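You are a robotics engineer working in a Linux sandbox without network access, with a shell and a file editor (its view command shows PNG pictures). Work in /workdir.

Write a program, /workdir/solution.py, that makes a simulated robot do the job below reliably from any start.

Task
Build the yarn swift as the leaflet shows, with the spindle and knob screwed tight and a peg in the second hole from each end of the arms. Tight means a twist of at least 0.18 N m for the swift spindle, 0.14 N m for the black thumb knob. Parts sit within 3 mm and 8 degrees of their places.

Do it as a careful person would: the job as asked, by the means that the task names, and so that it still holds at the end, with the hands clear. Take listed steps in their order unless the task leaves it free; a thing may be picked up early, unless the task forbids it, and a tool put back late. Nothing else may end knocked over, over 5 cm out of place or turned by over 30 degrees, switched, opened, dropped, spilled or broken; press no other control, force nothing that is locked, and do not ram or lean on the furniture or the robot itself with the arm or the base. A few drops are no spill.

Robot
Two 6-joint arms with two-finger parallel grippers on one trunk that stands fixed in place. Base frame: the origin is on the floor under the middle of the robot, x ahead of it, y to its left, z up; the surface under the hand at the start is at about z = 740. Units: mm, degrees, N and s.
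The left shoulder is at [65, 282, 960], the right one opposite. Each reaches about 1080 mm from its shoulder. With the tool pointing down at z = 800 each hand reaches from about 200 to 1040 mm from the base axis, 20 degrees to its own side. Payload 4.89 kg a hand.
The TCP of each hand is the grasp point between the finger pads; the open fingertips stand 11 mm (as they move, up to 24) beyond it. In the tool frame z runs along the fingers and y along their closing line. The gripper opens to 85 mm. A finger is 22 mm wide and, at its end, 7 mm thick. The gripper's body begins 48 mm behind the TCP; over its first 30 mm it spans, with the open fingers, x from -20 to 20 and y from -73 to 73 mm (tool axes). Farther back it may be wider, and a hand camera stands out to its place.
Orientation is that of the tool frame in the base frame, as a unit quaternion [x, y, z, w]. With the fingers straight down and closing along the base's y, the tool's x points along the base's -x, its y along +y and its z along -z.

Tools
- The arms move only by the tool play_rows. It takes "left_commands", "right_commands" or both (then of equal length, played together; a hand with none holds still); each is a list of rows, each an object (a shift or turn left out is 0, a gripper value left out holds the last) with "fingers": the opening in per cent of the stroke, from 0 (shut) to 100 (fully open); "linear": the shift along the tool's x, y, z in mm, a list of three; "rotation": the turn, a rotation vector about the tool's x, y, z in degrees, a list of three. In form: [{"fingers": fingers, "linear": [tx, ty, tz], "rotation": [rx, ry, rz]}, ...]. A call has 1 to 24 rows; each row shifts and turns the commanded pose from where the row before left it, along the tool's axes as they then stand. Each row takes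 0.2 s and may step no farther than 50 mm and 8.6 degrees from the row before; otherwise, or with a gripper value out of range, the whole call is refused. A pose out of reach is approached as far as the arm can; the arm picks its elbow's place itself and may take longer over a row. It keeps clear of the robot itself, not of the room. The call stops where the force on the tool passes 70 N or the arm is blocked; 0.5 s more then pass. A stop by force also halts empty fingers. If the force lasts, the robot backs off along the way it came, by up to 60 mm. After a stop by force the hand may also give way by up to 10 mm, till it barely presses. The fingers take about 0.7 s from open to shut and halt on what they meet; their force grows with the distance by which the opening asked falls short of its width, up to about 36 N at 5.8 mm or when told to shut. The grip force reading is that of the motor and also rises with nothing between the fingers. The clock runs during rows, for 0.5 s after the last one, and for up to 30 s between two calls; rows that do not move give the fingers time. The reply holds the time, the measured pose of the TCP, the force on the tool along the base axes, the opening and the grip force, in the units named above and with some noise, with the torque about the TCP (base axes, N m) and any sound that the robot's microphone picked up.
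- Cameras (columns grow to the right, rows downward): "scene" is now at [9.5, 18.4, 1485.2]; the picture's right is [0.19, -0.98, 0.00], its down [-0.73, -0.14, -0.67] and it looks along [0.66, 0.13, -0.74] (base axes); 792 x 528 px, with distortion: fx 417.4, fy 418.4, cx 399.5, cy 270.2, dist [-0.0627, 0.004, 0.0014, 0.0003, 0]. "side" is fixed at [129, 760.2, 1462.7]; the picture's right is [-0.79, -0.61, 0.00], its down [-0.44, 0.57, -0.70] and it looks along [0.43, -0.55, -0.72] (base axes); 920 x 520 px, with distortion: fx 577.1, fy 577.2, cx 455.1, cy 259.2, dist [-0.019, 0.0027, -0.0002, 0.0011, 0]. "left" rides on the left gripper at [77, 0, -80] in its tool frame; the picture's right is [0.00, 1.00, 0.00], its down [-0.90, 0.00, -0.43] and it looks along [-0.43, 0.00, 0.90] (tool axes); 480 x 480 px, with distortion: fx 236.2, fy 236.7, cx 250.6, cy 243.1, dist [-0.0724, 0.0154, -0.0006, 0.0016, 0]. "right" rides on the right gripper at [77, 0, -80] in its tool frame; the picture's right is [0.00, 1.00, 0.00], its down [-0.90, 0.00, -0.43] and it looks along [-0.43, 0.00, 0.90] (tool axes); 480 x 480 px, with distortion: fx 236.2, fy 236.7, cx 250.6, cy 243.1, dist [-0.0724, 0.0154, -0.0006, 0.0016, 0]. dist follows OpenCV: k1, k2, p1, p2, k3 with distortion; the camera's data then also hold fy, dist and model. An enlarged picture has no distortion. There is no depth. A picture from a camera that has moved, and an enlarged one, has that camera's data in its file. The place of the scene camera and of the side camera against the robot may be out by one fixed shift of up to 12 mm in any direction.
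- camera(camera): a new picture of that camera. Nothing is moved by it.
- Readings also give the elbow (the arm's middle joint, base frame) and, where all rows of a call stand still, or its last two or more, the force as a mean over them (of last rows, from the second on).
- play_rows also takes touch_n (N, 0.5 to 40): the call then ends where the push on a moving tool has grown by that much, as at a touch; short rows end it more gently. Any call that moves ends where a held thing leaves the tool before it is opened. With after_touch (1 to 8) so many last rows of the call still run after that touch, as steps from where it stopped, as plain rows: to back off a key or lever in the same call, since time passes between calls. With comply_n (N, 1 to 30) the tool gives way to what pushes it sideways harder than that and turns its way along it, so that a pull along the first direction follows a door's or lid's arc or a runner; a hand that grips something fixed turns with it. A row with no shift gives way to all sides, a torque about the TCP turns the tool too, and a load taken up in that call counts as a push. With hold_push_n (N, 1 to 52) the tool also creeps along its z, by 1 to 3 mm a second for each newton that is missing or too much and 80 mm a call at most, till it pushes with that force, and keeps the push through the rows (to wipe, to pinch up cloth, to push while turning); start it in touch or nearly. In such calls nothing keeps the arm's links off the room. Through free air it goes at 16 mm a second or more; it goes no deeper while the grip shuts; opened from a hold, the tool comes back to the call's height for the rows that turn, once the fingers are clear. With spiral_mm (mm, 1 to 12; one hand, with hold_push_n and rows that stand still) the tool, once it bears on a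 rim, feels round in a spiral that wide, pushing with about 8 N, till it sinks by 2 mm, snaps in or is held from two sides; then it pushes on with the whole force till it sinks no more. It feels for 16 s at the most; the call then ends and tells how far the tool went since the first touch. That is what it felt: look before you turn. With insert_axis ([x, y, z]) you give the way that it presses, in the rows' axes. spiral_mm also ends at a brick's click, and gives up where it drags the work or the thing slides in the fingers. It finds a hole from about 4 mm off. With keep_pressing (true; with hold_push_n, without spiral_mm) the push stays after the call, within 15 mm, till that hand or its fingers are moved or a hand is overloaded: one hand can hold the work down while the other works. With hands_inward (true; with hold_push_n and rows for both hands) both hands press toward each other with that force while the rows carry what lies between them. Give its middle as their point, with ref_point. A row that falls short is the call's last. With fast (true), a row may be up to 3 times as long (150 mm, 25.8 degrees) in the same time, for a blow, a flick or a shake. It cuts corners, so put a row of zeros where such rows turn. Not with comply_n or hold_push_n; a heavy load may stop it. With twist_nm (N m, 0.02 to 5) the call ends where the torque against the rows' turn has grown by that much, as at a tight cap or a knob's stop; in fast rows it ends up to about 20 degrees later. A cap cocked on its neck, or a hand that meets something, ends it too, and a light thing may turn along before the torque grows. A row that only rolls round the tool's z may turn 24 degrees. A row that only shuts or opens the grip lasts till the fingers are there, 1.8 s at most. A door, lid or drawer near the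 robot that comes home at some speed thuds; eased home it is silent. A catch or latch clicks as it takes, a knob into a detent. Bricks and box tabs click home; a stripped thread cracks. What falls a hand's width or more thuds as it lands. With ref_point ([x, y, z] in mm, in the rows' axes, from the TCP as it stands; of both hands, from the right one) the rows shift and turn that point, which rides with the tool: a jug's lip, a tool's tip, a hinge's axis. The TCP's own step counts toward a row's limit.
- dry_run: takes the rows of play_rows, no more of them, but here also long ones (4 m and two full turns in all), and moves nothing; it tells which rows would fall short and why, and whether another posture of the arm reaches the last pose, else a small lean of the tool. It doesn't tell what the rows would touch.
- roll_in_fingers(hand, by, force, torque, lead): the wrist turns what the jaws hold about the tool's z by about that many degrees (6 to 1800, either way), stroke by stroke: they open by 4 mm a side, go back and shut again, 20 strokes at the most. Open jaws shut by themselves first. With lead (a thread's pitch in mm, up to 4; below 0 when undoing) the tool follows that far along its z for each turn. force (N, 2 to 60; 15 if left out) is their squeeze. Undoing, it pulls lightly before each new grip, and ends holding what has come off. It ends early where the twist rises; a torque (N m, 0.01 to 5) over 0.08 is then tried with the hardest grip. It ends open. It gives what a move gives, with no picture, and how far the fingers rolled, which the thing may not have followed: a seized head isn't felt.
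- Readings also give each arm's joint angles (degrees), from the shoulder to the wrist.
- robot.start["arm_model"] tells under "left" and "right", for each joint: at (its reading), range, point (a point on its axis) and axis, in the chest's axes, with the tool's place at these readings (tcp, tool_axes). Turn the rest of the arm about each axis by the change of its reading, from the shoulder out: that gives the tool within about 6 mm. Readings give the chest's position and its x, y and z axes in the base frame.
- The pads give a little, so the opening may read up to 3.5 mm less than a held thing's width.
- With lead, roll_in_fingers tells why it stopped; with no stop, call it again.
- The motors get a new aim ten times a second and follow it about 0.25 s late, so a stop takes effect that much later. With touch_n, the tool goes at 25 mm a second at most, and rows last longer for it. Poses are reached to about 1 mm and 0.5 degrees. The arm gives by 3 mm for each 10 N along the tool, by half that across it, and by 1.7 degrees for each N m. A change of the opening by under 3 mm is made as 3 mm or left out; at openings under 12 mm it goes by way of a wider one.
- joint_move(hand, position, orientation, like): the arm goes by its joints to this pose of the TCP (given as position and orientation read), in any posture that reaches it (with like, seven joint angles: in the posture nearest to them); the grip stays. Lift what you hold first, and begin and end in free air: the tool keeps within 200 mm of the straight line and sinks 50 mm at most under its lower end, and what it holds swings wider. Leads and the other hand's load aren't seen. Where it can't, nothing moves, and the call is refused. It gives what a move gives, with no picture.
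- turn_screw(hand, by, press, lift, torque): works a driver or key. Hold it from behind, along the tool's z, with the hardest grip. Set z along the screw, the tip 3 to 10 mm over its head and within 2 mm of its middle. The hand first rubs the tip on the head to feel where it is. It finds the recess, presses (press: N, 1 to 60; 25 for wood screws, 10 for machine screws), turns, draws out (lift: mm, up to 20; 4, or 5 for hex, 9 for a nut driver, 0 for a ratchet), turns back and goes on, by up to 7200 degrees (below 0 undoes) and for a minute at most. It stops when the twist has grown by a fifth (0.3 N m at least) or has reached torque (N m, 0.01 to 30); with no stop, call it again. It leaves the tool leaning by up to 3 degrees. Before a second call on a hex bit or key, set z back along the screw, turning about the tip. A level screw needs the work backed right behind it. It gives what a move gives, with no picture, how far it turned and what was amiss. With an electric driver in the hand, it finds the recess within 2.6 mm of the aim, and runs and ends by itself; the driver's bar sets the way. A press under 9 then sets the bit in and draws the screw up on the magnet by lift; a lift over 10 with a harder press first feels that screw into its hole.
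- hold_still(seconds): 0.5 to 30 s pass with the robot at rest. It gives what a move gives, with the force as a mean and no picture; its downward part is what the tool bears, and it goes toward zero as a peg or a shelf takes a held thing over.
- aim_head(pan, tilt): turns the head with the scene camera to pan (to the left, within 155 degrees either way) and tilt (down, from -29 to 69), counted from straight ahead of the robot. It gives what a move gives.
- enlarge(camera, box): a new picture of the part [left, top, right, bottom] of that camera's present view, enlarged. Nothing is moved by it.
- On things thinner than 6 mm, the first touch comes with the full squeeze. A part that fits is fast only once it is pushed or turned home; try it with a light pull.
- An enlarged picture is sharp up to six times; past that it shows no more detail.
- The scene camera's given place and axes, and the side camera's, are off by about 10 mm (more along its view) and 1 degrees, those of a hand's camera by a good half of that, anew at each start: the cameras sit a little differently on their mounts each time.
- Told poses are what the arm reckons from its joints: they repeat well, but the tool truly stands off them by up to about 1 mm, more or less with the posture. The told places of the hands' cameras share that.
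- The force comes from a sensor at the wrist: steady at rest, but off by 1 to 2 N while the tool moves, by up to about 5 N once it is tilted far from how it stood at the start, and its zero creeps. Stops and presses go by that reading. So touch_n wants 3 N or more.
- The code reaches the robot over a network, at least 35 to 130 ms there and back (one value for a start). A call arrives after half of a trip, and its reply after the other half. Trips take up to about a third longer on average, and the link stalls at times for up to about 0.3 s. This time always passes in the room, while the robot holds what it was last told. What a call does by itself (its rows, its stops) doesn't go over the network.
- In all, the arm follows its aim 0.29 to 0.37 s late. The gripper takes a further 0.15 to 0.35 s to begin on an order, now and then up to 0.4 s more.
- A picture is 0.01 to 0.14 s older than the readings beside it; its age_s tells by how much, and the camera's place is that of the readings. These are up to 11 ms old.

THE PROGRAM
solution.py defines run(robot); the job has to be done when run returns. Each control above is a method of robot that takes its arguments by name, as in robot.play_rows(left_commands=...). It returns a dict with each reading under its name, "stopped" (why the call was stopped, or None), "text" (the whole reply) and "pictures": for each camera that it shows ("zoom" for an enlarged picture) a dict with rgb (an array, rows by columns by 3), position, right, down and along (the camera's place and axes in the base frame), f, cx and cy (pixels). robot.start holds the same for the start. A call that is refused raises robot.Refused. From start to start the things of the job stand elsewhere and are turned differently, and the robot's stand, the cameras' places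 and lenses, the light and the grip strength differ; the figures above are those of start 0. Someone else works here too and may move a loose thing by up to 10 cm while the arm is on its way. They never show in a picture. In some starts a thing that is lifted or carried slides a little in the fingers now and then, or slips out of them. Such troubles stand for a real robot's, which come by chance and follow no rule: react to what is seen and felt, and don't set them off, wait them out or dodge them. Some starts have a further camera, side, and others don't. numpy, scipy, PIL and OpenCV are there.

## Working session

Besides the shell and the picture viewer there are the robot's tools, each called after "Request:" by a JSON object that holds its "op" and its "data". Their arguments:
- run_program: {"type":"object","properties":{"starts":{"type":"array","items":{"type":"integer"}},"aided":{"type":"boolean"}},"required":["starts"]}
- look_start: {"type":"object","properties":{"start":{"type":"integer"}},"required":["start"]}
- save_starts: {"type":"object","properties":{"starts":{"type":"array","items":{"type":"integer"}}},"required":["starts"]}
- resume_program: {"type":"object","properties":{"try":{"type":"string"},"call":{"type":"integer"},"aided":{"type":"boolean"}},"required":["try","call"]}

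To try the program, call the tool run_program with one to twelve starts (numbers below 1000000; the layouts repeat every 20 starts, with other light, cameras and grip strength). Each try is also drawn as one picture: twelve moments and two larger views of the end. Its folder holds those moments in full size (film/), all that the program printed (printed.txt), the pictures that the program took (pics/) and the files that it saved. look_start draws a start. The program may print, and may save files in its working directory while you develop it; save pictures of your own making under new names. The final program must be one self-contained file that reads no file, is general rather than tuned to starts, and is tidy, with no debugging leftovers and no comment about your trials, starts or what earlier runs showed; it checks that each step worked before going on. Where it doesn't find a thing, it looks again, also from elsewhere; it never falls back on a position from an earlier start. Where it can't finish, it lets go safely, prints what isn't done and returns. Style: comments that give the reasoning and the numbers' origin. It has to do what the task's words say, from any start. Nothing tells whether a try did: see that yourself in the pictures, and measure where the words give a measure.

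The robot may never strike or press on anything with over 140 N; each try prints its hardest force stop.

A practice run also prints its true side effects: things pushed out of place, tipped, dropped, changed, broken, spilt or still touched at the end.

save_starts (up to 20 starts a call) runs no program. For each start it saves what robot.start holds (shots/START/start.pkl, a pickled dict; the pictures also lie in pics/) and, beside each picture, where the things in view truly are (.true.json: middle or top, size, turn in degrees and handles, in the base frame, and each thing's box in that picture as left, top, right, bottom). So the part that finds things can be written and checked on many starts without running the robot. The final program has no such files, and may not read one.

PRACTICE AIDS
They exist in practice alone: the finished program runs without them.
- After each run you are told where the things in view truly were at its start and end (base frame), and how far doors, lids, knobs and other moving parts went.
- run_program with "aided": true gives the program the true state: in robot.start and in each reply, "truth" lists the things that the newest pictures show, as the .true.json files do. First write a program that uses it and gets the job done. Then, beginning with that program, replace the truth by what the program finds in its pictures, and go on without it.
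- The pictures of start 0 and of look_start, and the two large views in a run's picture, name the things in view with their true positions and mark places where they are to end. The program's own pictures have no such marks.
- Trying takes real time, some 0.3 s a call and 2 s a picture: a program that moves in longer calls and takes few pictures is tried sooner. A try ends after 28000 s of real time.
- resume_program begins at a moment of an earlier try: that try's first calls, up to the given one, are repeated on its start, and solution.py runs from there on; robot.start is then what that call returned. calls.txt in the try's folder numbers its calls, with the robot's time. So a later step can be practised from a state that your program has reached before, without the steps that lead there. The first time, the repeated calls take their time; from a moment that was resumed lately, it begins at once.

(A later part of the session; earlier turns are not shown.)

```bash
cd /workdir; cat src/f_job.py
```

```text
# ------------------------------------------------------------------ building

# Heights of the parts' undersides in the finished swift: sums of the parts'
# heights, the half-laps sharing one level.
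SEATS = {part: TABLE + height for part, height in (
    (NOTCHED_FOOT, 0), (CROSS_FOOT, 0), (SPINDLE, 2), (SPACER, 40), (RING, 62),
    (PALE_ARM, 71), (DARK_ARM, 71), (WASHER, 89), (KNOB, 99), (PEG, 73))}
FEET_TOP, ARMS_TOP, ROD_TOP = TABLE + 24, TABLE + 89, TABLE + 110

# How each part goes in, in heights of its underside: where it meets the swift,
# where it is safely engaged and would fall home by itself, and how low it is
# carried.  mark is the feature aimed at, and touch the force that ends the way.
Way = namedtuple("Way", "mouth engaged end mark touch")
WAYS = {part: Way(ROD_TOP, ROD_TOP - 8, SEATS[part], ROD_TIP, 5) for part in (SPACER, RING, PALE_ARM, WASHER)}
WAYS[CROSS_FOOT] = Way(FEET_TOP, FEET_TOP - 15, SEATS[CROSS_FOOT], None, 5)
WAYS[DARK_ARM] = Way(ROD_TOP, ROD_TOP - 17, SEATS[DARK_ARM], ROD_TIP, 5)  # its bore begins 9 up, over its notch
WAYS[SPINDLE] = Way(FEET_TOP, FEET_TOP - 7, SEATS[SPINDLE] + 5, FOOT_HOLE, 4)
WAYS[KNOB] = Way(ROD_TOP, ROD_TOP - 1.5, SEATS[KNOB] + 6.5, ROD_TIP, 4)
WAYS[PEG] = Way(ARMS_TOP, ARMS_TOP - 11, SEATS[PEG] + 1, PEG_HOLE, 4)

# Both threads (M6 and M8) take six turns.  The twist aimed at is over twice the
# task's figure, since a reading may be out by 0.1 N m, and more from a leaning hand.
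Thread = namedtuple("Thread", "pitch needed aim")
THREADS = {SPINDLE: Thread(1.0, 0.18, 0.46), KNOB: Thread(1.25, 0.14, 0.32)}
TURNS = 6
STROKE_YAWS = 145.0, -120.0  # keeps the last joint inside its range of 175 either way


class Builder(Bench):
    """Puts the swift together."""

    stuck = None              # the pose of a part that has stopped short on the swift
    side_error = np.zeros(3)  # by how much the waiting left camera is off at the swift

    # ---- the place to build on

    def sight_foot(self):
        """The notched foot as well as a camera that is not yet calibrated can see it."""
        sightings = []
        for hand, place in self.lookouts(NOTCHED_FOOT):
            sightings += self.survey(hand, place, BARS)[1][NOTCHED_FOOT]
            merit, pose = max(sightings, key=lambda pair: pair[0], default=(0, None))
            if merit > TRUE_BAR:
                break
        if merit < LIKELY:
            raise GiveUp("the notched foot is nowhere to be seen")
        return upright(at_height(pose.p, TABLE + 1), pose.yaw)

    def choose_site(self):
        """The place on the bare table with the most room for the cross of arms."""
        foot = self.find(NOTCHED_FOOT)
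        view, _ = self.survey(self.left, (min(foot.p[0], 650) - 20, foot.p[1], TABLE + 400), BARS)
        free = look_up(view.mask("table"), view.project(self.GROUND)) > 0.5
        # The foot's own place counts as free, with the strip that its height hides.
        u, v, _ = np.moveaxis(np.abs(foot.inverse().points(self.GROUND)), 2, 0)
        free |= (u < NOTCHED_FOOT.length / 2 + 18) & (v < NOTCHED_FOOT.width / 2 + 16)
        self.relief[free & (self.relief != BOARD)] = 0
        # Lying diagonally, the cross needs the least width between the boards.
        span = int(PALE_ARM.length / 2 / np.sqrt(2) / self.CELL)
        cross = np.eye(2 * span + 1, dtype=np.uint8)
        room = cv2.erode(room_in(free, self.CELL), cross | cross[::-1])
        # 25 mm of room is a must and 60 is plenty; in between, room is traded
        # for the right hand's reach, which ends near 880.
        far = np.linalg.norm((self.GROUND - self.right.base)[..., :2], axis=-1)
        merit = (3 * np.minimum(room, 25) + 0.3 * np.minimum(room, 60) + 0.05 * room
                 - 0.5 * np.maximum(far - 800, 0) - 0.06 * np.linalg.norm(self.GROUND - [520, 0, TABLE], axis=-1))
        best = np.unravel_index(merit.argmax(), merit.shape)
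        if room[best] < 15:
            raise Trouble("there is no room on the table to build")
        return self.GROUND[best]

    # ---- the swift so far

    def note(self, part, pose):
        """Records a part in the swift; all the others share its axis."""
        self.built[part] = pose
        self.loose = [known for known in self.loose if known.part is not part]
        for other, known in self.built.items():
            self.built[other] = Pose(at_height(pose.p, known.p[2]), known.R)

    def check(self, hand, part, spread=8.0, spin=8.0):
        """Measures a part of the swift again in its seat; tells whether it is there."""
        known = self.built[part]
        pose, quality = fit(part, [hand.view_of(part, known)], known,
                            (spread, spread, 0, 0, 0, 0 if part.round else spin), effort=int(300 * spread))
        if quality > GOOD:
            self.note(part, pose)
        return quality > GOOD

    def look_over(self, hand, part):
        """Looks at a part of the swift from above, and from farther if it has shifted."""
        for height, spread, spin in ((110, 8, 8), (220, 30, 45)):
            self.hover(hand, Pose(self.built[part].points(Z * part.height) + [45, 0, height], downward()))
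            if self.check(hand, part, spread, spin):
                return True
        return False

    def find_swift(self, hand, part):
        """Measures a part of the swift again; if it is not there, the whole may have been moved."""
        if self.look_over(hand, part):
            return
        bar = PALE_ARM if PALE_ARM in self.built else NOTCHED_FOOT
        known = self.built[bar]
        self.hover(hand, Pose(at_height(known.p, TABLE + 420), downward()))
        for merit, pose in spot(bar, hand.view(), middle(bar, known).p[2], (8, 6, 0, 0, 0, 3)):
            if merit > POSSIBLE and np.linalg.norm(pose.p - known.p) < 160:
                move = upright(pose.p, known.yaw + wrap(pose.yaw - known.yaw, 180)) @ known.inverse()
                self.built = {other: move @ old for other, old in self.built.items()}
                self.pegs = {hole: move @ old for hole, old in self.pegs.items()}
                break
        if not self.look_over(hand, part):
            raise Trouble(f"the {part.name} is no longer in its place")

    def follow_feet(self):
        """Notes how far the feet have turned along with a screw, which is clockwise."""
        foot = self.built[NOTCHED_FOOT]
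        self.post()
        pose, quality = fit(NOTCHED_FOOT, [self.left.view(foot.p, 330)], foot @ upright((0, 0, 0), -35),
                            (5, 5, 0, 0, 0, 42), effort=6000)
        if quality > 0.25:
            for part, across in ((NOTCHED_FOOT, 0), (CROSS_FOOT, 90)):
                self.built[part] = upright(foot.p, pose.yaw + across)

    def is_seated(self, part, seat, slack=3.0):
        """Whether two views show a part in its seat; if so, it is recorded there."""
        hand, lean = self.hand_for(part), 0 if part.round else 6
        # If it does not show there, the topmost bar tells whether the whole swift has moved.
        witness = ([part] + [bar for bar in BARS if bar in self.built])[-1]
        self.built[part] = seat
        for _ in range(2):
            known = self.built[part].shifted(Z * 3)
            pose, quality = fit(part, self.stereo(hand, part, known), known,
                                (8, 8, 11, lean, lean, lean), effort=6000)
            if (quality > GOOD or not self.look_over(hand, witness)
                    or np.linalg.norm((self.built[part].p - known.p)[:2]) < 3):
                break
        del self.built[part]
        if quality <= GOOD:
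            return False
        askew = not part.round and abs(wrap(pose.yaw - seat.yaw, 180)) > 4.5
        if abs(pose.p[2] - seat.p[2]) > slack or pose.tilt > 5.5 or askew:
            self.stuck = pose
            return False
        self.note(part, upright(at_height(pose.p, seat.p[2]), pose.yaw))
        return True

    # ---- setting parts in

    def watch(self, front, hole, mark):
        """Measures the lower end of a held spindle or peg from two sides; tells whether it could.

        The hand's own picture, `front`, shows how it stands between the pads, where
        a tapered peg has a degree of play, but cannot tell a tilt toward itself from
        a slide.  The left camera can; it is first lined up on the hole, which
        cancels its errors.
        """
        hand, side = self.right, self.left.view(hole.p + Z * 30, 110)
        seen, quality = fit(mark, [side], hole, (7, 7, 0, 0, 0, 0), Pose(hole.p, side.camera.R), effort=2000)
        if quality > GOOD:
            self.side_error = seen.p - hole.p
        side.camera = side.camera.shifted(-self.side_error)
        pose, play = hand.load, 1.5 if hand.part is PEG else 0
        # The first fit allows for a slide and a pivot on the pads, 55 mm up the part.
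        # With its height known, the sharper picture has the last word on its place.
        for view, spread, pivot, effort in ((side, (4, 0, 15, 0, 13, 0), 55, 18000),
                                            (front, (3, 3, 0, play, 0, 0), 20, 3000),
                                            (side, (3.5, 0, 2, 0, 2, 0), 20, 2000),
                                            (front, (1.2, 1, 0, 0, 0, 0), 20, 300)):
            pose, quality = fit(hand.part.lower_end(42), [view], pose, spread,
                                Pose(pose.points(Z * pivot), hand.pose.R), effort)
            # From a slanted hand the part shows end on, and its collar hides most of the rest.
            if quality < (GOOD if view is side else 0.2):
                return False
        hand.held = hand.pose.inverse() @ pose
        return True

    def aim(self, hand, below, goal):
        """The held part's pose in the mouth, from a last look; None if that shows something amiss."""
        part, way = hand.part, WAYS[hand.part]
        if not part.tall:
            hand.measure_grip()
            if not self.check(hand, below):
                return None
        mouth = Pose(at_height(goal().p, way.mouth), goal().R)
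        if not way.mark:
            return mouth
        spread, front = 6 if part.tall else 2.5, hand.view(mouth.p, 60)
        seen, quality = fit(way.mark, [front], mouth, (spread, spread, 0, 0, 0, 0), effort=1200)
        if part.tall:
            return seen if quality > GOOD and self.watch(front, seen, way.mark) else None
        return seen if quality > 0.4 else mouth

    def approach(self, hand, below, goal, yaw, shift, spin=0.0):
        """Brings the held part over its mouth, and returns that; goal() is reckoned from the part `below`."""
        part = hand.part
        # A disc or a bar is first held to one side, where it does not hide its target.
        aside = turn(Z * yaw) @ ([0, 0, 0] if part.tall else [45, 0, 0] if part.round else [0, 55, 0])
        for _ in range(4):
            over = Pose(at_height(goal().p, WAYS[part].mouth + 25) + aside, goal().R)
            if part.tall and np.linalg.norm(hand.load.p - over.p) > 30:  # it may have slid far on the way
                self.hover(hand, hand.holding_pose(over.shifted(Z * 45), yaw))
                hand.measure_slide()
            self.hover(hand, hand.holding_pose(over, yaw))
            mouth = self.aim(hand, below, goal)
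            if mouth:
                mouth = mouth.shifted(shift) @ upright((0, 0, 0), spin)
                hand.go(hand.holding_pose(mouth.shifted(Z * 20), yaw))
                return mouth
            self.find_swift(hand, below)
        raise Trouble(f"the place for the {part.name} cannot be made out")

    def insert(self, part, below, goal, yaw=0.0):
        """Lowers the held part into the swift under a touch guard."""
        hand, way = self.hand_for(part), WAYS[part]
        # Play and chamfers take up 0.5 to 0.7 mm.  Should it meet the rim, it tries round
        # about, first along the tool's x, in which the camera judges the part least well.
        for radius, angle in ([(0, 0), (0.6, 0), (0.6, 180)]
                              + [(r, angle) for r in (1.1, 2.2) for angle in (60, 240, 120, 300, 0, 180)]):
            shift, spin = turn(Z * (yaw + angle)) @ X * radius, 0.7 * radius * np.cos(np.radians(angle))
            hand.land(self.approach(hand, below, goal, yaw, shift, spin).shifted(Z * 6), (0.25, 0.25))
            # Slowly through the mouth and onto the seat; a disc goes faster in between.
            for z, step in ((way.engaged - 1, 1.2), (way.end + 4, 4.0 if part.round else 1.2), (way.end, 1.0)):
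                z = max(z, way.end)
                if hand.load.p[2] > z + 0.8 and hand.lower(z, step, touch_n=way.touch):
                    break
            if hand.load.p[2] < way.engaged:
                return
            print(f"the {part.name} stopped {hand.load.p[2] - way.end:.0f} mm short; trying again")
            hand.lower(way.mouth + 14, 3.0)
        raise Trouble(f"the {part.name} does not go in")

    def insert_peg(self, arm, end, yaw):
        """Eases the held peg into its hole, to 1 mm over its seat.

        The loose arms tip under 0.6 N at the hole, far below any touch guard, and
        if they snap back, or a peg drops in askew, all pegs are shaken out.  So
        the left camera watches the next hole in the arm for any sag.  The peg is
        aimed a little outward: a tipping arm moves its hole that way, and frees itself.
        """
        hand, way = self.right, WAYS[PEG]
        station = end * (161 if self.built[arm].R[1, 0] * end > 0 else 95)  # the neighbour on the camera's side

        def neighbour(known):
            view = self.left.view(known.p, 110)
            return fit(PEG_HOLE, [view], known, (6, 0, 8, 0, 0, 0), upright(known.p, view.camera.yaw), effort=1500)[0]

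        self.post(*self.built[arm].points([[end * SECOND_HOLE, 0, arm.height], [station, 0, arm.height]]))
        radial = self.built[arm].R @ X * end
        for outward in (0.25, 0.25, 0.6, -0.1, 0.25, 1.0, -0.5, 0.25):
            mouth = self.approach(hand, arm, lambda: self.hole(arm, end), yaw, radial * outward)
            level = neighbour(self.built[arm].moved([station, 0, arm.height]).shifted(self.side_error))
            # The tenon has 0.45 mm of room; only across the arm does the hole give way.
            hand.land(upright(mouth.p, heading(radial)), (0.12, 0.3))
            # If at all, it catches where the chamfers end, 2 mm down.
            for z in (way.mouth - 3, way.mouth - 4.5, way.mouth - 7, way.end):
                touched = hand.lower(z, 3.1, touch_n=way.touch)
                # The arms tip over the ring's edge, 20 mm from their middle.
                sag = (level.p - neighbour(level).p)[2] * (SECOND_HOLE - 20) / (abs(station) - 20)
                if touched or abs(sag) > 0.7:
                    hand.lower(hand.load.p[2] + max(sag, 1.0), 0.7)
                    break
            if hand.load.p[2] < way.engaged:
                return
            print("the peg catches in its hole; trying again")
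            hand.lower(way.mouth + 2, 1.0)
< truncated lines 268-334 >
...TS[part] + pitch * max(turns - turned, 0) + level + reach(width)
            return Pose(at_height(self.built[part].p, z), downward(yaw_of(hand.pose)))

        hand.open(width + 20)
        self.travel(hand, Pose(at_height(self.built[part].p, ROD_TOP + 60), downward()))
        if hand.go(grip(0), 4.0, touch_n=6):
            raise Trouble(f"the fingers cannot get round the {part.name}")
        turned = 0.0
        while turned < turns + 1.5:
            hand.go(grip(turned), 5.0)
            hand.play(hand.roll(STROKE_YAWS[0]) + [{}, {"fingers": 0}])
            if abs(hand.width - width) > 3:
                raise Trouble(f"the {part.name} is not between the fingers")
            # Half a millimetre more than the thread's lead keeps about 2 N on it.
            hand.play([{"linear": [0, 0, 0.75 * pitch + 0.5]}])
            # A stop takes 0.3 s, so the last strokes are slow; one that comes
            # well before the seat can be there is only a jolt.
            last = turned > turns - 1.0
            for _ in range(3):
                stopped = hand.play(hand.roll(STROKE_YAWS[1], 8 if last else 23), twist_nm=0.07 if last else 0.12)
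                stroke = (STROKE_YAWS[0] - yaw_of(hand.pose)) / 360
                seated = stopped and turned + stroke > turns - 0.15
                if seated or not stopped:
                    break
            turned += max(stroke, 0.3)
            hand.open(width + 12)
            if seated:
                break
        self.lift_off()

    def lift_off(self):
        """Raises the open right hand over the rod and turns it back."""
        hand = self.right
        hand.go(Pose(at_height(hand.pose.p, ROD_TOP + 55), hand.pose.R), 20.0)
        hand.go(Pose(hand.pose.p, downward(yaw_of(hand.pose))))
        hand.play(hand.roll(0.0))

    def twist(self, tool, centre, aim, press):
        """Grips at `tool` and turns about `centre` up to the aim, pressing down; returns the twist reached.

        It turns in single steps, since after a twist stop the wrist comes back a little.
        """
        hand, opening = self.right, self.right.width
        hand.settle(tool.shifted(Z * 20))
        if hand.go(tool, 3.0, touch_n=6):
            raise Trouble("the fingers cannot get round the screw")
        force, torque = np.mean([(hand.feel(), hand.torque) for _ in range(2)], axis=0)
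        hand.shut()
        twists, best, total = [0.0], 0.0, 0.0
        # It ends at the aim; or if nothing resists; or once the fingers slip round,
        # whereby they creep down and would come to rub on what lies below.
        while best < aim and total < (66 if best > 0.09 else 30) and hand.pose.p[2] > tool.p[2] - 2.8:
            missing = np.clip(press - (hand.force - force)[2], -6, 8) * (press > 0)
            angle = 0 if missing > 4 and len(twists) < 4 else 6
            # The arm yields 0.3 mm for each newton along the tool.
            hand.play(hand.swing(centre, -angle, -Z * 0.3 * missing))
            lever = np.cross(hand.pose.p - centre, hand.force - force) / 1000
            twists.append(float((hand.torque - torque + lever)[2]))
            best, total = max(best, np.mean(twists[-2:])), total + angle
        hand.open(opening)
        return best

    def tighten_spindle(self):
        """By its knurled collar, while the left hand holds the base by the end of a foot."""
        hand, centre, collar = self.right, self.built[SPINDLE].points(Z * 36), 25.2
        self.follow_feet()
        # The hand leans away from the left one, so that the rod passes the palm.
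        # The fingers' lower corners are then 3.5 mm over the feet.
        tool = backed(Pose(centre, downward(78, -25)), reach(collar) - 6.5)
        hand.open(collar + 16)
        self.travel(hand, Pose(at_height(tool.p, ROD_TOP + 45), tool.R))
        if not self.take_hold(self.end_grasp(self.left, NOTCHED_FOOT, 45, 122, -180)):
            raise Trouble("the left hand cannot get round the foot")
        twist, aim = 0.0, THREADS[SPINDLE].aim
        for _ in range(3):  # weak fingers slip round before the aim, but gain a little with each go
            if twist < aim:
                twist = max(twist, self.twist(tool, centre, aim, 0.0))
        self.recover(self.left)
        self.park(self.left)
        self.lift_off()
        return twist

    def tighten_knob(self):
        """The arms now cover the feet, so a press holds the base: 0.034 N m for each newton, its weight included."""
        hand, centre = self.right, self.built[KNOB].points(Z * 10)
        tool = backed(Pose(centre, downward(90)), reach(KNOB.width) - 6)
        hand.open(KNOB.width + 16)
        self.travel(hand, Pose(at_height(tool.p, ROD_TOP + 45), tool.R))
        twist = self.twist(tool, centre, THREADS[KNOB].aim, 5.0)
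        self.lift_off()
        self.follow_feet()
        return twist

    # ---- the leaflet's steps

    def lay_foot(self):
        """The notched foot goes to a clear place, notch up; it also serves to calibrate the cameras."""
        hand = self.left
        self.survey(self.right, (600, -250, TABLE + 440), SMALL)
        # The foot may lie on a board or on the table, so its height is in doubt at first.
        self.retry(lambda: self.calibrate(hand, self.sight_foot(), 3.0))
        site = self.retry(self.choose_site)

        def place():
            yaw = 45.0 if yaw_of(hand.pose) > 0 else -45.0
            # Across first and round afterward, so that its ends sweep over bare table.
            self.travel(hand, hand.pose.shifted((site - hand.load.p) * [1, 1, 0]))
            hand.measure_grip()
            self.set_down(hand, upright(site, yaw), yaw)

        def is_there():
            seated = self.is_seated(NOTCHED_FOOT, upright(site, 45.0 if hand.origin[1] > 0 else -45.0), slack=7.0)
            if seated and np.linalg.norm(self.built[NOTCHED_FOOT].p - site) > 10:
                del self.built[NOTCHED_FOOT]
            return NOTCHED_FOOT in self.built

        self.attempt(NOTCHED_FOOT, place, is_there)
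        for hand in (self.right, self.left):
            self.note(NOTCHED_FOOT, self.retry(lambda: self.calibrate(hand, self.built[NOTCHED_FOOT], 0.5)))

    def stack(self, part, below, along=None, across=0.0):
        """Sets a part onto the swift; a bar lies along or across the bar `along`."""
        def goal():
            return upright(at_height(self.built[below].p, SEATS[part]), self.built[along].yaw + across if along else 0)

        def place():
            self.insert(part, below, goal, 0.0 if part.round else wrap(goal().yaw, 180))
            self.let_go(self.hand_for(part))

        self.attempt(part, place, lambda: self.is_seated(part, goal()))

    def screw_in(self, part, below, tighten):
        hand, thread = self.right, THREADS[part]

        def home():
            return upright(at_height(self.built[below].p, SEATS[part]))

        def place():
            nonlocal turns
            self.post()
            # The spindle is held square to the left camera; the knob so that a long stroke follows.
            self.insert(part, below, home, 0.0 if part is SPINDLE else 120.0)
            # The thread is started before letting go, by a short stroke if the hand is slanted.
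            start = yaw_of(hand.pose)
            angle = -45 if hand.pose.tilt < 155 else STROKE_YAWS[1] - start
            hand.play(hand.swing(hand.load.p, angle, Z * (thread.pitch * angle / 240 - 0.5)), twist_nm=0.3)
            turns = TURNS - (start - yaw_of(hand.pose)) / 360
            self.let_go(hand)
            self.lift_off()

        turns = TURNS
        self.attempt(part, place, lambda: self.is_seated(part, home().shifted(Z * turns * thread.pitch)))
        self.note(part, upright(at_height(self.built[part].p, SEATS[part])))
        for tries in range(6):
            try:
                if turns:
                    self.run_down(part, turns)
                twist = tighten() if self.look_over(hand, part) else 0.0
                # Weak fingers slip before the aim, but gain a little with each go; so less need be to spare.
                if twist > max(1.7 - 0.3 * tries, 1) * thread.needed and self.is_seated(part, home()):
                    print(f"the {part.name} is tight at {twist:.2f} N m")
                    return
                print(f"the {part.name} is not tight yet")
                turns = 0.0 if 0.12 < twist and not self.stuck else 0.2
            except Trouble as trouble:
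                print(f"{trouble}; trying again")
                self.recover(hand)
                turns = min(turns, 2.0)
            self.built.setdefault(part, home())
            self.stuck = None
            self.look_over(hand, part)
        raise GiveUp(f"the {part.name} does not come tight")

    def look_over_arms(self):
        """Measures the cross of arms, which turns freely; only their colours tell the two apart."""
        self.find_swift(self.right, DARK_ARM)
        view, seen = self.right.view(), self.built[DARK_ARM]

        def likeness(yaw):
            return sum(colour_match(arm, view, seen.p[None], turn(Z * (yaw + across))[None])[0]
                       for arm, across in ((DARK_ARM, 0), (PALE_ARM, 90)))

        yaw = max((seen.yaw, seen.yaw + 90), key=likeness)
        for arm, across in ((DARK_ARM, 0), (PALE_ARM, 90)):
            self.built[arm] = self.built[arm] @ upright((0, 0, 0), wrap(yaw + across - self.built[arm].yaw, 180))
            self.check(self.right, arm, 3, 3)
        self.pegs = {hole: self.hole(*hole) for hole in self.pegs}

    def square_arms(self):
        """Swings the arms back over the feet, as in the leaflet, if they have turned."""
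        self.look_over_arms()
        for _ in range(3):
            angle = wrap(self.built[NOTCHED_FOOT].yaw - self.built[PALE_ARM].yaw, 180)
            if abs(angle) < (5 if self.pegs else 3):
                return
            # 55 mm out and with the camera over the knob, the hand clears both knob and pegs.
            self.move_swift(self.end_grasp(self.right, PALE_ARM, -45 - angle / 2, 55), (PALE_ARM, DARK_ARM), angle)
            self.look_over_arms()

    def hole(self, arm, end):
        return upright(at_height(self.built[arm].points(X * end * SECOND_HOLE), SEATS[PEG]))

    def peg_is_in(self, arm, end):
        """Whether a peg stands down in that hole, and at rest; if so, it is recorded.

        The left camera looks first; where something is in its way, the right one.
        """
        hole = self.pegs[arm, end] = self.hole(arm, end)
        self.post(hole.points(Z * 30))
        tops = []
        for _ in range(8):
            view = self.left.view(hole.points(Z * 65), 150)
            pose, quality = fit(PEG, [view], hole.shifted(self.side_error), (7, 14, 0, 0, 0, 6),
                                Pose(hole.p, view.camera.R), effort=4000)
            tops.append(pose.points(Z * PEG.height))
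            if quality < 0.5 or len(tops) > 1 and np.linalg.norm(tops[-1] - tops[-2]) < 0.7:
                break
        else:  # it goes on rocking, and only a new grip will calm it
            self.stuck = self.pegs.pop((arm, end))
            return False
        if quality < 0.5 or abs(pose.p[2] - self.side_error[2] - hole.p[2]) > 2.5 or pose.tilt > 3:
            pose, quality = fit(PEG, self.stereo(self.right, PEG, hole), hole, (10, 10, 16, 14, 14, 0),
                                hole.moved(Z * 16), effort=20000)
            if quality < 0.5 or pose.p[2] - hole.p[2] > 3 or pose.tilt > 5:
                self.stuck = pose if quality > 0.5 else None
                del self.pegs[arm, end]
        return (arm, end) in self.pegs

    def count_pegs(self):
        """Looks whether the pegs that have been set are still in their holes."""
        self.park(self.right)
        for hole in list(self.pegs):
            if not self.peg_is_in(*hole):
                print("a peg has come out of its hole")
                self.stuck, self.lost[PEG] = None, self.built[KNOB].p

    def set_peg(self, arm, end):
        hand = self.right
        # For a hole beyond the reach of an upright hand the fingers point outward.
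        tool = Pose(self.hole(arm, end).p + Z * 125, downward())
        excess = np.linalg.norm(hand.overreach(tool))
        lean = min(np.degrees(excess / 200), 32.0)
        yaw = heading(tool.p - hand.base) if excess else 0.0

        def place():
            self.insert_peg(arm, end, yaw)
            self.let_go(hand)

        def is_there():
            if self.peg_is_in(arm, end):
                return True
            # Whatever upset this peg may have moved the arms and the other pegs.
            self.look_over_arms()
            self.count_pegs()
            return self.peg_is_in(arm, end)

        if PEG not in self.lost or not self.peg_is_in(arm, end):
            self.attempt(PEG, place, is_there, lean)

    def set_pegs(self):
        """The holes farthest from the pegs' board come first, so that no peg is passed over."""
        holes = [(arm, end) for arm in (PALE_ARM, DARK_ARM) for end in (1, -1)]
        self.square_arms()
        for _ in range(5):
            for hole in sorted(holes, key=lambda hole: -self.hole(*hole).p @ [0.3, 1, 0]):
                if hole not in self.pegs:
                    self.set_peg(*hole)
            self.square_arms()
            self.count_pegs()
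            if len(self.pegs) == len(holes):
                return
        raise GiveUp("not all pegs stay in their holes")

    def steps(self):
        return [("lay the notched foot", self.lay_foot),
                ("fit the cross foot", lambda: self.stack(CROSS_FOOT, NOTCHED_FOOT, NOTCHED_FOOT, 90)),
                ("screw in the spindle", lambda: self.screw_in(SPINDLE, CROSS_FOOT, self.tighten_spindle)),
                ("slide on the spacer", lambda: self.stack(SPACER, SPINDLE)),
                ("slide on the nylon ring", lambda: self.stack(RING, SPACER)),
                ("slide on the pale arm", lambda: self.stack(PALE_ARM, RING, NOTCHED_FOOT)),
                ("fit the dark arm", lambda: self.stack(DARK_ARM, PALE_ARM, PALE_ARM, 90)),
                ("slide on the washer", lambda: self.stack(WASHER, DARK_ARM)),
                ("screw on the knob", lambda: self.screw_in(KNOB, WASHER, self.tighten_knob)),
                ("set the four pegs", self.set_pegs)]


def run(robot):
    builder = Builder(robot)
    steps = builder.steps()
    for number, (name, step) in enumerate(steps):
        try:
            step()
            print(f"done: {name}")
        except (GiveUp, Trouble, robot.Refused) as reason:
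            print(f"stopped, because {reason}")
            print("not done: " + "; ".join(later[0] for later in steps[number:]))
            break
    for hand in (builder.right, builder.left):
        try:
            builder.recover(hand)
            builder.park(hand)
        except (Trouble, robot.Refused) as reason:
            print(f"the {hand.side} hand stays where it is, because {reason}")
```

```bash
cd /workdir; sed -n 262,338p src/f_job.py
```

```text
                    hand.lower(hand.load.p[2] + max(sag, 1.0), 0.7)
                    break
            if hand.load.p[2] < way.engaged:
                return
            print("the peg catches in its hole; trying again")
            hand.lower(way.mouth + 2, 1.0)
            hand.lower(way.mouth + 14, 4.0)
        raise Trouble("the peg does not go in")

    def attempt(self, part, place, is_there, lean=0.0):
        """Fetches a part, places it and looks for it in its place, anew after any trouble."""
        hand, carried = self.hand_for(part), True
        for _ in range(8):
            # A part that has stopped short is taken from there; if that fails, it is looked for afresh.
            stuck, self.stuck, carried = carried and self.stuck, None, False
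            try:
                if stuck:
                    unladen, grasps = hand.feel(), self.standing_grasps(part, stuck, lean)
                    self.pick(part, stuck, self.plan_grasp(hand, part, stuck, grasps))
                    if (unladen - hand.feel())[2] > 3:  # no one part weighs over 2 N
                        raise Trouble(f"the swift comes up with the {part.name}")
                else:
                    self.fetch(part, lean)
                carried = True
                place()
            except Trouble as trouble:
                print(f"{trouble}; starting this step again")
                if isinstance(trouble, Slipped):
                    self.lost[part] = self.working.pose.p
                self.recover(self.working)
                self.use(hand)
            if carried or stuck:
                left_at = hand.pose.p
                if is_there():
                    return
                print(f"the {part.name} is not in its place")
                self.lost.setdefault(part, left_at)
        raise GiveUp(f"the {part.name} could not be fitted")

    def recover(self, hand):
        """Puts back what the hand still holds, and raises the hand."""
        part = hand.part
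        try:
            if part:
                hand.go(hand.pose.shifted(Z * 15), 5.0)
                self.set_down(hand, *hand.origin)
                self.note_loose(part, hand.origin[0])
        except Trouble as trouble:
            print(trouble)
        hand.open(hand.width + 14)
        hand.go(Pose(at_height(hand.pose.p, max(hand.pose.p[2], TABLE + 230)), hand.pose.R), 20.0)

    def retry(self, action):
        for _ in range(4):
            try:
                return action()
            except Trouble as trouble:
                print(f"{trouble}; trying again")
                last = trouble
        raise GiveUp(str(last))

    # ---- screwing

    def run_down(self, part, turns):
        """Spins a screw down in strokes of the wrist until it seats, in about that many turns.

        The twist stop of 0.07 N m lies under the 0.1 at which the thin rod slips
        in the fingers.
        """
        hand, pitch, (width, (level,)) = self.right, THREADS[part].pitch, GRIPS[part]

        def grip(turned):
            z = SEATS[part] + pitch * max(turns - turned, 0) + level + reach(width)
            return Pose(at_height(self.built[part].p, z), downward(yaw_of(hand.pose)))

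        hand.open(width + 20)
        self.travel(hand, Pose(at_height(self.built[part].p, ROD_TOP + 60), downward()))
```

```bash
cd /workdir; cat src/a_head.py src/d_hand.py
```

```text
"""Builds the yarn swift in the leaflet's order.

Units are mm, degrees and newtons, in the robot's base frame.  The left hand
handles the four bars and the right hand the small parts.  Every part is found
by its colour, measured by laying its outline over the edges in pictures of the
hand cameras, measured again in the fingers, set down under a touch guard and
then looked for in its seat.
"""
from collections import namedtuple

import cv2
import numpy as np
from scipy.optimize import least_squares
from scipy.spatial import cKDTree
from scipy.spatial.transform import Rotation

TABLE = 740.0  # height of the table, from the robot's description
X, Y, Z = np.eye(3)
RANDOM = np.random.default_rng(0)


class Trouble(Exception):
    """A step went wrong in a way that a new attempt may put right."""


class Slipped(Trouble):
    """A part has fallen out of the fingers."""


class GiveUp(Exception):
    """The job cannot be finished."""


# ------------------------------------------------------------------ geometry

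def turn(vector):
    """Rotation matrix (or a stack of them) for a rotation vector in degrees."""
    return Rotation.from_rotvec(vector, degrees=True).as_matrix()


def turn_of(matrix):
    return Rotation.from_matrix(matrix).as_rotvec(degrees=True)


def unit(vector):
    return vector / (np.linalg.norm(vector, axis=-1, keepdims=True) + 1e-9)


def heading(vector):
    return float(np.degrees(np.arctan2(vector[1], vector[0])))


def wrap(angle, period=360.0):
    return (angle + period / 2) % period - period / 2


def tilt_of(axis):
    """Angle between an axis and the vertical."""
    return float(np.degrees(np.arccos(np.clip(axis[2], -1, 1))))


def at_height(point, z):
    return np.array([point[0], point[1], z], float)


class Pose(namedtuple("Pose", "p R")):
    """A place and a set of axes; `a @ b` is pose b taken in the frame of a."""

    def __matmul__(self, other):
        return Pose(self.p + self.R @ other.p, self.R @ other.R)

    def inverse(self):
        return Pose(-self.R.T @ self.p, self.R.T)

    def shifted(self, shift):
        return Pose(self.p + shift, self.R)

    def points(self, local):
        return self.p + np.asarray(local, float) @ self.R.T

    def moved(self, local):
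        """The same axes at a point that is given in them."""
        return Pose(self.points(local), self.R)

    @property
    def axis(self):
        return self.R[:, 2]

    @property
    def tilt(self):
        return tilt_of(self.axis)

    @property
    def yaw(self):
        return heading(self.R[:, 0])

    @property
    def roll(self):
        """The turn about its own x, to the nearest quarter."""
        return 90 * round(heading(self.R[2, :0:-1]) / 90)


def upright(point, yaw=0.0):
    return Pose(np.array(point, float), turn(Z * yaw))


def downward(yaw=0.0, pitch=0.0):
    """Tool axes, fingers down.  At yaw 0 the camera is on the robot's side.

    A positive pitch raises the camera and points the fingers toward its side.
    """
    return turn(Z * yaw) @ np.diag([-1.0, 1.0, -1.0]) @ turn(Y * pitch)


# --------------------------------------------------------------------- hands

STROKE = 85.0  # full opening of the fingers
# Balls round the fingers, the body with its camera, and the wrist: (distance behind the TCP, radius).
HAND_BALLS = (10, 55), (100, 100), (240, 90)


def reach(opening):
    """How far the fingertips stand beyond the TCP; they swing on 57 mm links."""
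    return 24.1 - 57.15 + np.sqrt(57.15 ** 2 - (opening / 2 - 6) ** 2)


def hand_boxes(opening):
    """The gripper as boxes (x from, x to, |y| up to, z up to) in the tool frame."""
    half, tip = opening / 2, reach(opening)
    return [(-11, 11, half + 7, tip),        # pads, and what they close on
            (-11, 11, half + 13, tip - 7),   # their carriers
            (-15, 15, half + 34, tip - 42),  # knuckles
            (-20, 20, 73, -45),              # body
            (-54, 98, 22, -76),              # cable block and camera
            (-36, 36, 40, -95),              # flange
            (-70, 70, 70, -180)]             # wrist


def clearance(tool, boxes, points):
    """Least distance of any point from the boxes; below 0 where they overlap."""
    x, y, z = tool.inverse().points(points).T
    return min(np.max([x0 - x, x - x1, np.abs(y) - y1, z - z1], axis=0).min() for x0, x1, y1, z1 in boxes)


def yaw_of(tool):
    return heading(-tool.R[:, 0])


def backed(tool, distance):
    return tool.shifted(-tool.axis * distance)


def between(start, end, step, swing=8.0):
    """Poses along the straight way from start to end.

    The yaw runs through 0 and never through 180, where the wrist's last joint
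    has its limit.  8 degrees a row stays under the 8.6 that a row may turn.
    """
    yaws = yaw_of(start), yaw_of(end)
    leans = [turn(-Z * yaw) @ pose.R for yaw, pose in zip(yaws, (start, end))]
    change = turn_of(leans[0].T @ leans[1])
    count = int(np.ceil(max(np.linalg.norm(end.p - start.p) / step,
                            (np.linalg.norm(change) + abs(yaws[1] - yaws[0])) / swing, 1)))
    return [Pose(start.p + (end.p - start.p) * k,
                 turn(Z * (yaws[0] + (yaws[1] - yaws[0]) * k)) @ leans[0] @ turn(change * k))
            for k in np.linspace(0, 1, count + 1)]


def rows_along(poses):
    steps = [a.inverse() @ b for a, b in zip(poses, poses[1:])]
    return [{"linear": step.p.tolist(), "rotation": turn_of(step.R).tolist()} for step in steps]


class Hand:
    """One arm with its gripper and camera."""

    def __init__(self, robot, side):
        self.robot, self.side = robot, side
        self.outward = 1 if side == "left" else -1
        self.base = np.array([60.0, 420.0 * self.outward, 960.0])  # where the arm's first two axes meet
        self.mount = np.zeros(6)
        self.part = self.held = None  # what it holds, and that part's pose in the tool frame
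        self.origin = None            # where that part lay, and the yaw at which it was taken
        self.level = None             # the height to which that part was last sent
        self.read(robot.hold_still(seconds=0.5))
        self.lens = self.view()
        self.eye = self.pose.inverse() @ self.lens.told

    def read(self, reply):
        self.pose = Pose(np.array(reply[self.side + "_position"], float),
                         Rotation.from_quat(reply[self.side + "_orientation"]).as_matrix())
        self.width = float(reply[self.side + "_width"])
        self.force = np.array(reply[self.side + "_contact_force"], float)
        self.torque = np.array(reply[self.side + "_torque"], float)
        self.joints = [float(angle) for angle in reply[self.side + "_joint angles"]]

    def play(self, rows, **options):
        """Plays rows; tells whether the touch or twist that was asked for ended them."""
        for k in range(0, len(rows), 24):
            reply = self.robot.play_rows(**{self.side + "_commands": rows[k:k + 24]}, **options)
            self.read(reply)
            why = reply["stopped"]
            if self.part and (self.width < 3 or why and "left the tool" in why):
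                name, self.part = self.part.name, None
                raise Slipped(f"the {name} slipped out of the fingers")
            if why and ("touch_n" in options or "twist_nm" in options):
                return True
            if why:
                raise Trouble(f"the {self.side} arm {why}")
        return False

    def go(self, target, step=None, **options):
        """Goes straight to a pose.  Two rows of rest let the lagging arm arrive before a picture is taken."""
        step = step or (30.0 if self.part else 45.0)
        return self.play(rows_along(between(self.pose, target, step)) + ([] if options else [{}, {}]), **options)

    def settle(self, target):
        """Goes to a pose, and corrects for the millimetre that a move lands off."""
        for _ in range(3):
            self.go(target, 10.0)
            if np.linalg.norm(self.pose.p - target.p) < 0.6:
                return
        if np.linalg.norm(self.pose.p - target.p) > 2.5:
            raise Trouble(f"the {self.side} arm cannot reach its pose")

    def land(self, goal, slack):
        """Lowers the held part onto a point in free air, to within `slack` along that pose's x and y.

        The arm goes toward its commanded pose by whole millimetres from where it
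        stands, and strays by 0.2 mm in each call.  So a joint move first sets the
        commanded pose outright, and the hand then makes small round trips until it
        has strayed onto it.
        """
        over = self.pose.shifted((goal.p - self.load.p) * [1, 1, 0])
        self.level = self.load.p[2]
        try:
            self.read(self.robot.joint_move(hand=self.side, position=over.p.tolist(), like=self.joints,
                                            orientation=Rotation.from_matrix(over.R).as_quat().tolist()))
        except self.robot.Refused:
            self.go(over)
        self.lower(goal.p[2], 4.0)
        for _ in range(40):
            if (np.abs(goal.inverse().points(self.load.p)[:2]) < slack).all():
                return
            self.play([{"linear": (self.pose.R.T @ way).tolist()}
                       for way in ((0, 0, 4), (4, 4, 2), (-4, -4, -2), (0, 0, -4))])

    def lower(self, z, step, **options):
        """Takes the part that has been landed straight down, or up, to a height."""
        touched = self.go(self.pose.shifted(Z * (z - self.level)), step, **options)
        self.level = self.load.p[2] if touched else z
        return touched

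    def feel(self):
        """The mean force at rest, which is steady to about 0.3 N."""
        self.play([{}] * 4)
        return self.force

    @property
    def load(self):
        return self.pose @ self.held

    def overreach(self, tool):
        """The level shift by which a pose lies too far out; zero if it is in reach.

        From the arm's model: two links of 817 mm in all, one of 100 that stands
        133 to the side, and the wrist 242 behind the TCP.  The links are taken
        27 mm shorter, so that the arm is never quite stretched.
        """
        way = backed(tool, 242).p - self.base
        limit = np.hypot(np.sqrt(max(805 ** 2 - way[2] ** 2, 0)) + 85, 133)
        way[2] = 0
        return unit(way) * max(np.linalg.norm(way) - limit, 0)

    def swing(self, centre, angle, shift=0 * Z, step=8.0):
        """Rows that turn the tool about the vertical through `centre` and shift it, `step` degrees or mm each."""
        shares = np.linspace(0, 1, int(np.ceil(max(abs(angle), np.linalg.norm(shift)) / step)) + 1)
        local = self.pose.shifted(-centre)
        return rows_along([upright(centre + shift * k, angle * k) @ local for k in shares])

    def roll(self, yaw, step=23.0):
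        """Rows that roll a downward tool to that yaw; such rows may turn 24 degrees."""
        angle = yaw_of(self.pose) - yaw
        count = int(np.ceil(abs(angle) / step)) or 1
        return [{"rotation": [0, 0, angle / count]}] * count

    def open(self, opening=STROKE):
        self.part = None
        self.play([{"fingers": min(100.0, 100 * opening / STROKE)}])

    def shut(self):
        self.play([{"fingers": 0}])

    def take(self, part, pose):
        """Notes a part in the shut fingers, which have drawn a long one into line."""
        self.part, self.held, self.origin = part, self.pose.inverse() @ pose, (pose, yaw_of(self.pose))
        if part.tall:
            pads, flat = Z * reach(self.width), np.array([1, 0, 1])
            twist = turn(np.degrees(np.cross(self.held.axis, unit(self.held.axis * flat))))
            self.held = Pose(pads + twist @ (self.held.p - pads) * flat, twist @ self.held.R)

    def view(self, at=None, size=None):
        """A whole picture, or an enlarged one about `size` mm wide round a point."""
        if at is None:
            return View(self.robot.camera(camera=self.side)["pictures"][self.side], self.mount)
        q = (self.pose @ self.eye @ Pose(self.mount[:3], turn(self.mount[3:]))).inverse().points(at)
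        side = self.lens.rgb.shape[0]
        # Past six times, an enlargement shows nothing more.
        half = np.clip(self.lens.focal[0] * size / max(q[2], 1.0), side / 6, side - 2) / 2
        u, v = np.clip(self.lens.pixels(q), half, side - half)
        box = [int(u - half), int(v - half), int(u + half), int(v + half)]
        return View(self.robot.enlarge(camera=self.side, box=box)["pictures"]["zoom"], self.mount)

    def view_of(self, part, pose):
        """A picture that suits the part: whole for a bar, enlarged otherwise."""
        if not part.round:
            return self.view()
        return self.view(pose.points(Z * part.height * 0.6), 60 + part.length * (1.0 if pose.tilt > 45 else 0.5))

    def boxes(self):
        """The gripper's boxes, and one round what it holds."""
        boxes = hand_boxes(self.width)
        if self.part:
            x, y, z = self.held.points(self.part.body()).T
            boxes.append((x.min(), x.max(), np.abs(y).max(), z.max()))
        return boxes

    def holding_pose(self, goal, yaw):
        """The tool pose that puts the held part at `goal`, the tool's yaw near `yaw`.

        A round part may be spun about its axis at will, a bar by half turns.
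        """
        spin = wrap(heading(goal.R.T @ turn(Z * yaw) @ Y) - heading(self.held.R.T @ Y))
        spin = spin if self.part.round else 180 * round(spin / 180)
        return goal @ upright((0, 0, 0), spin) @ self.held.inverse()

    def measure_grip(self):
        """Measures how a bar or disc sits in the fingers; it can slide and pivot on the pads."""
        part, pads = self.part, backed(self.pose, 8 - reach(self.width))
        view = self.view_of(part, self.load)
        # One view confuses the tool's x with its z; what slides does so mainly
        # downward.  The flat pads leave it no tilt toward either of them.
        spread = (2.5 if part.round else 1.5, 2, 7, 0, 9, 0 if part.round else 1.5)
        pose, quality = fit(part, [view], self.load, spread, pads, effort=5000)
        if quality < 0.4 or np.linalg.norm(pose.p - self.load.p) > 5:
            wide = fit(part, [view], self.load, np.multiply(spread, (3, 1, 2.3, 1, 2, 1)), pads, effort=20000)
            pose, quality = wide if wide[1] > quality + 0.04 else (pose, quality)
        if quality < 0.25:
            raise Trouble(f"the {part.name} does not sit in the fingers as it should")
        self.held = self.pose.inverse() @ pose

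    def measure_slide(self):
        """Notes if a spindle or peg has slid far between the pads, so that it is carried high enough."""
        end, known = self.part.lower_end(42), self.load
        view = self.view(known.points(Z * 5), 110)
        stayed, slid = (fit(end, [view], known.moved(-Z * slide), (1.5, 1.5, spread, 1.5, 3, 0),
                            Pose(known.points(Z * 55), facing(view, known.p[None], known.R[None])[0]), effort=4000)
                        for slide, spread in ((2, 6), (35, 27)))
        if slid[1] > stayed[1] + 0.1:
            self.held = self.pose.inverse() @ slid[0]
```

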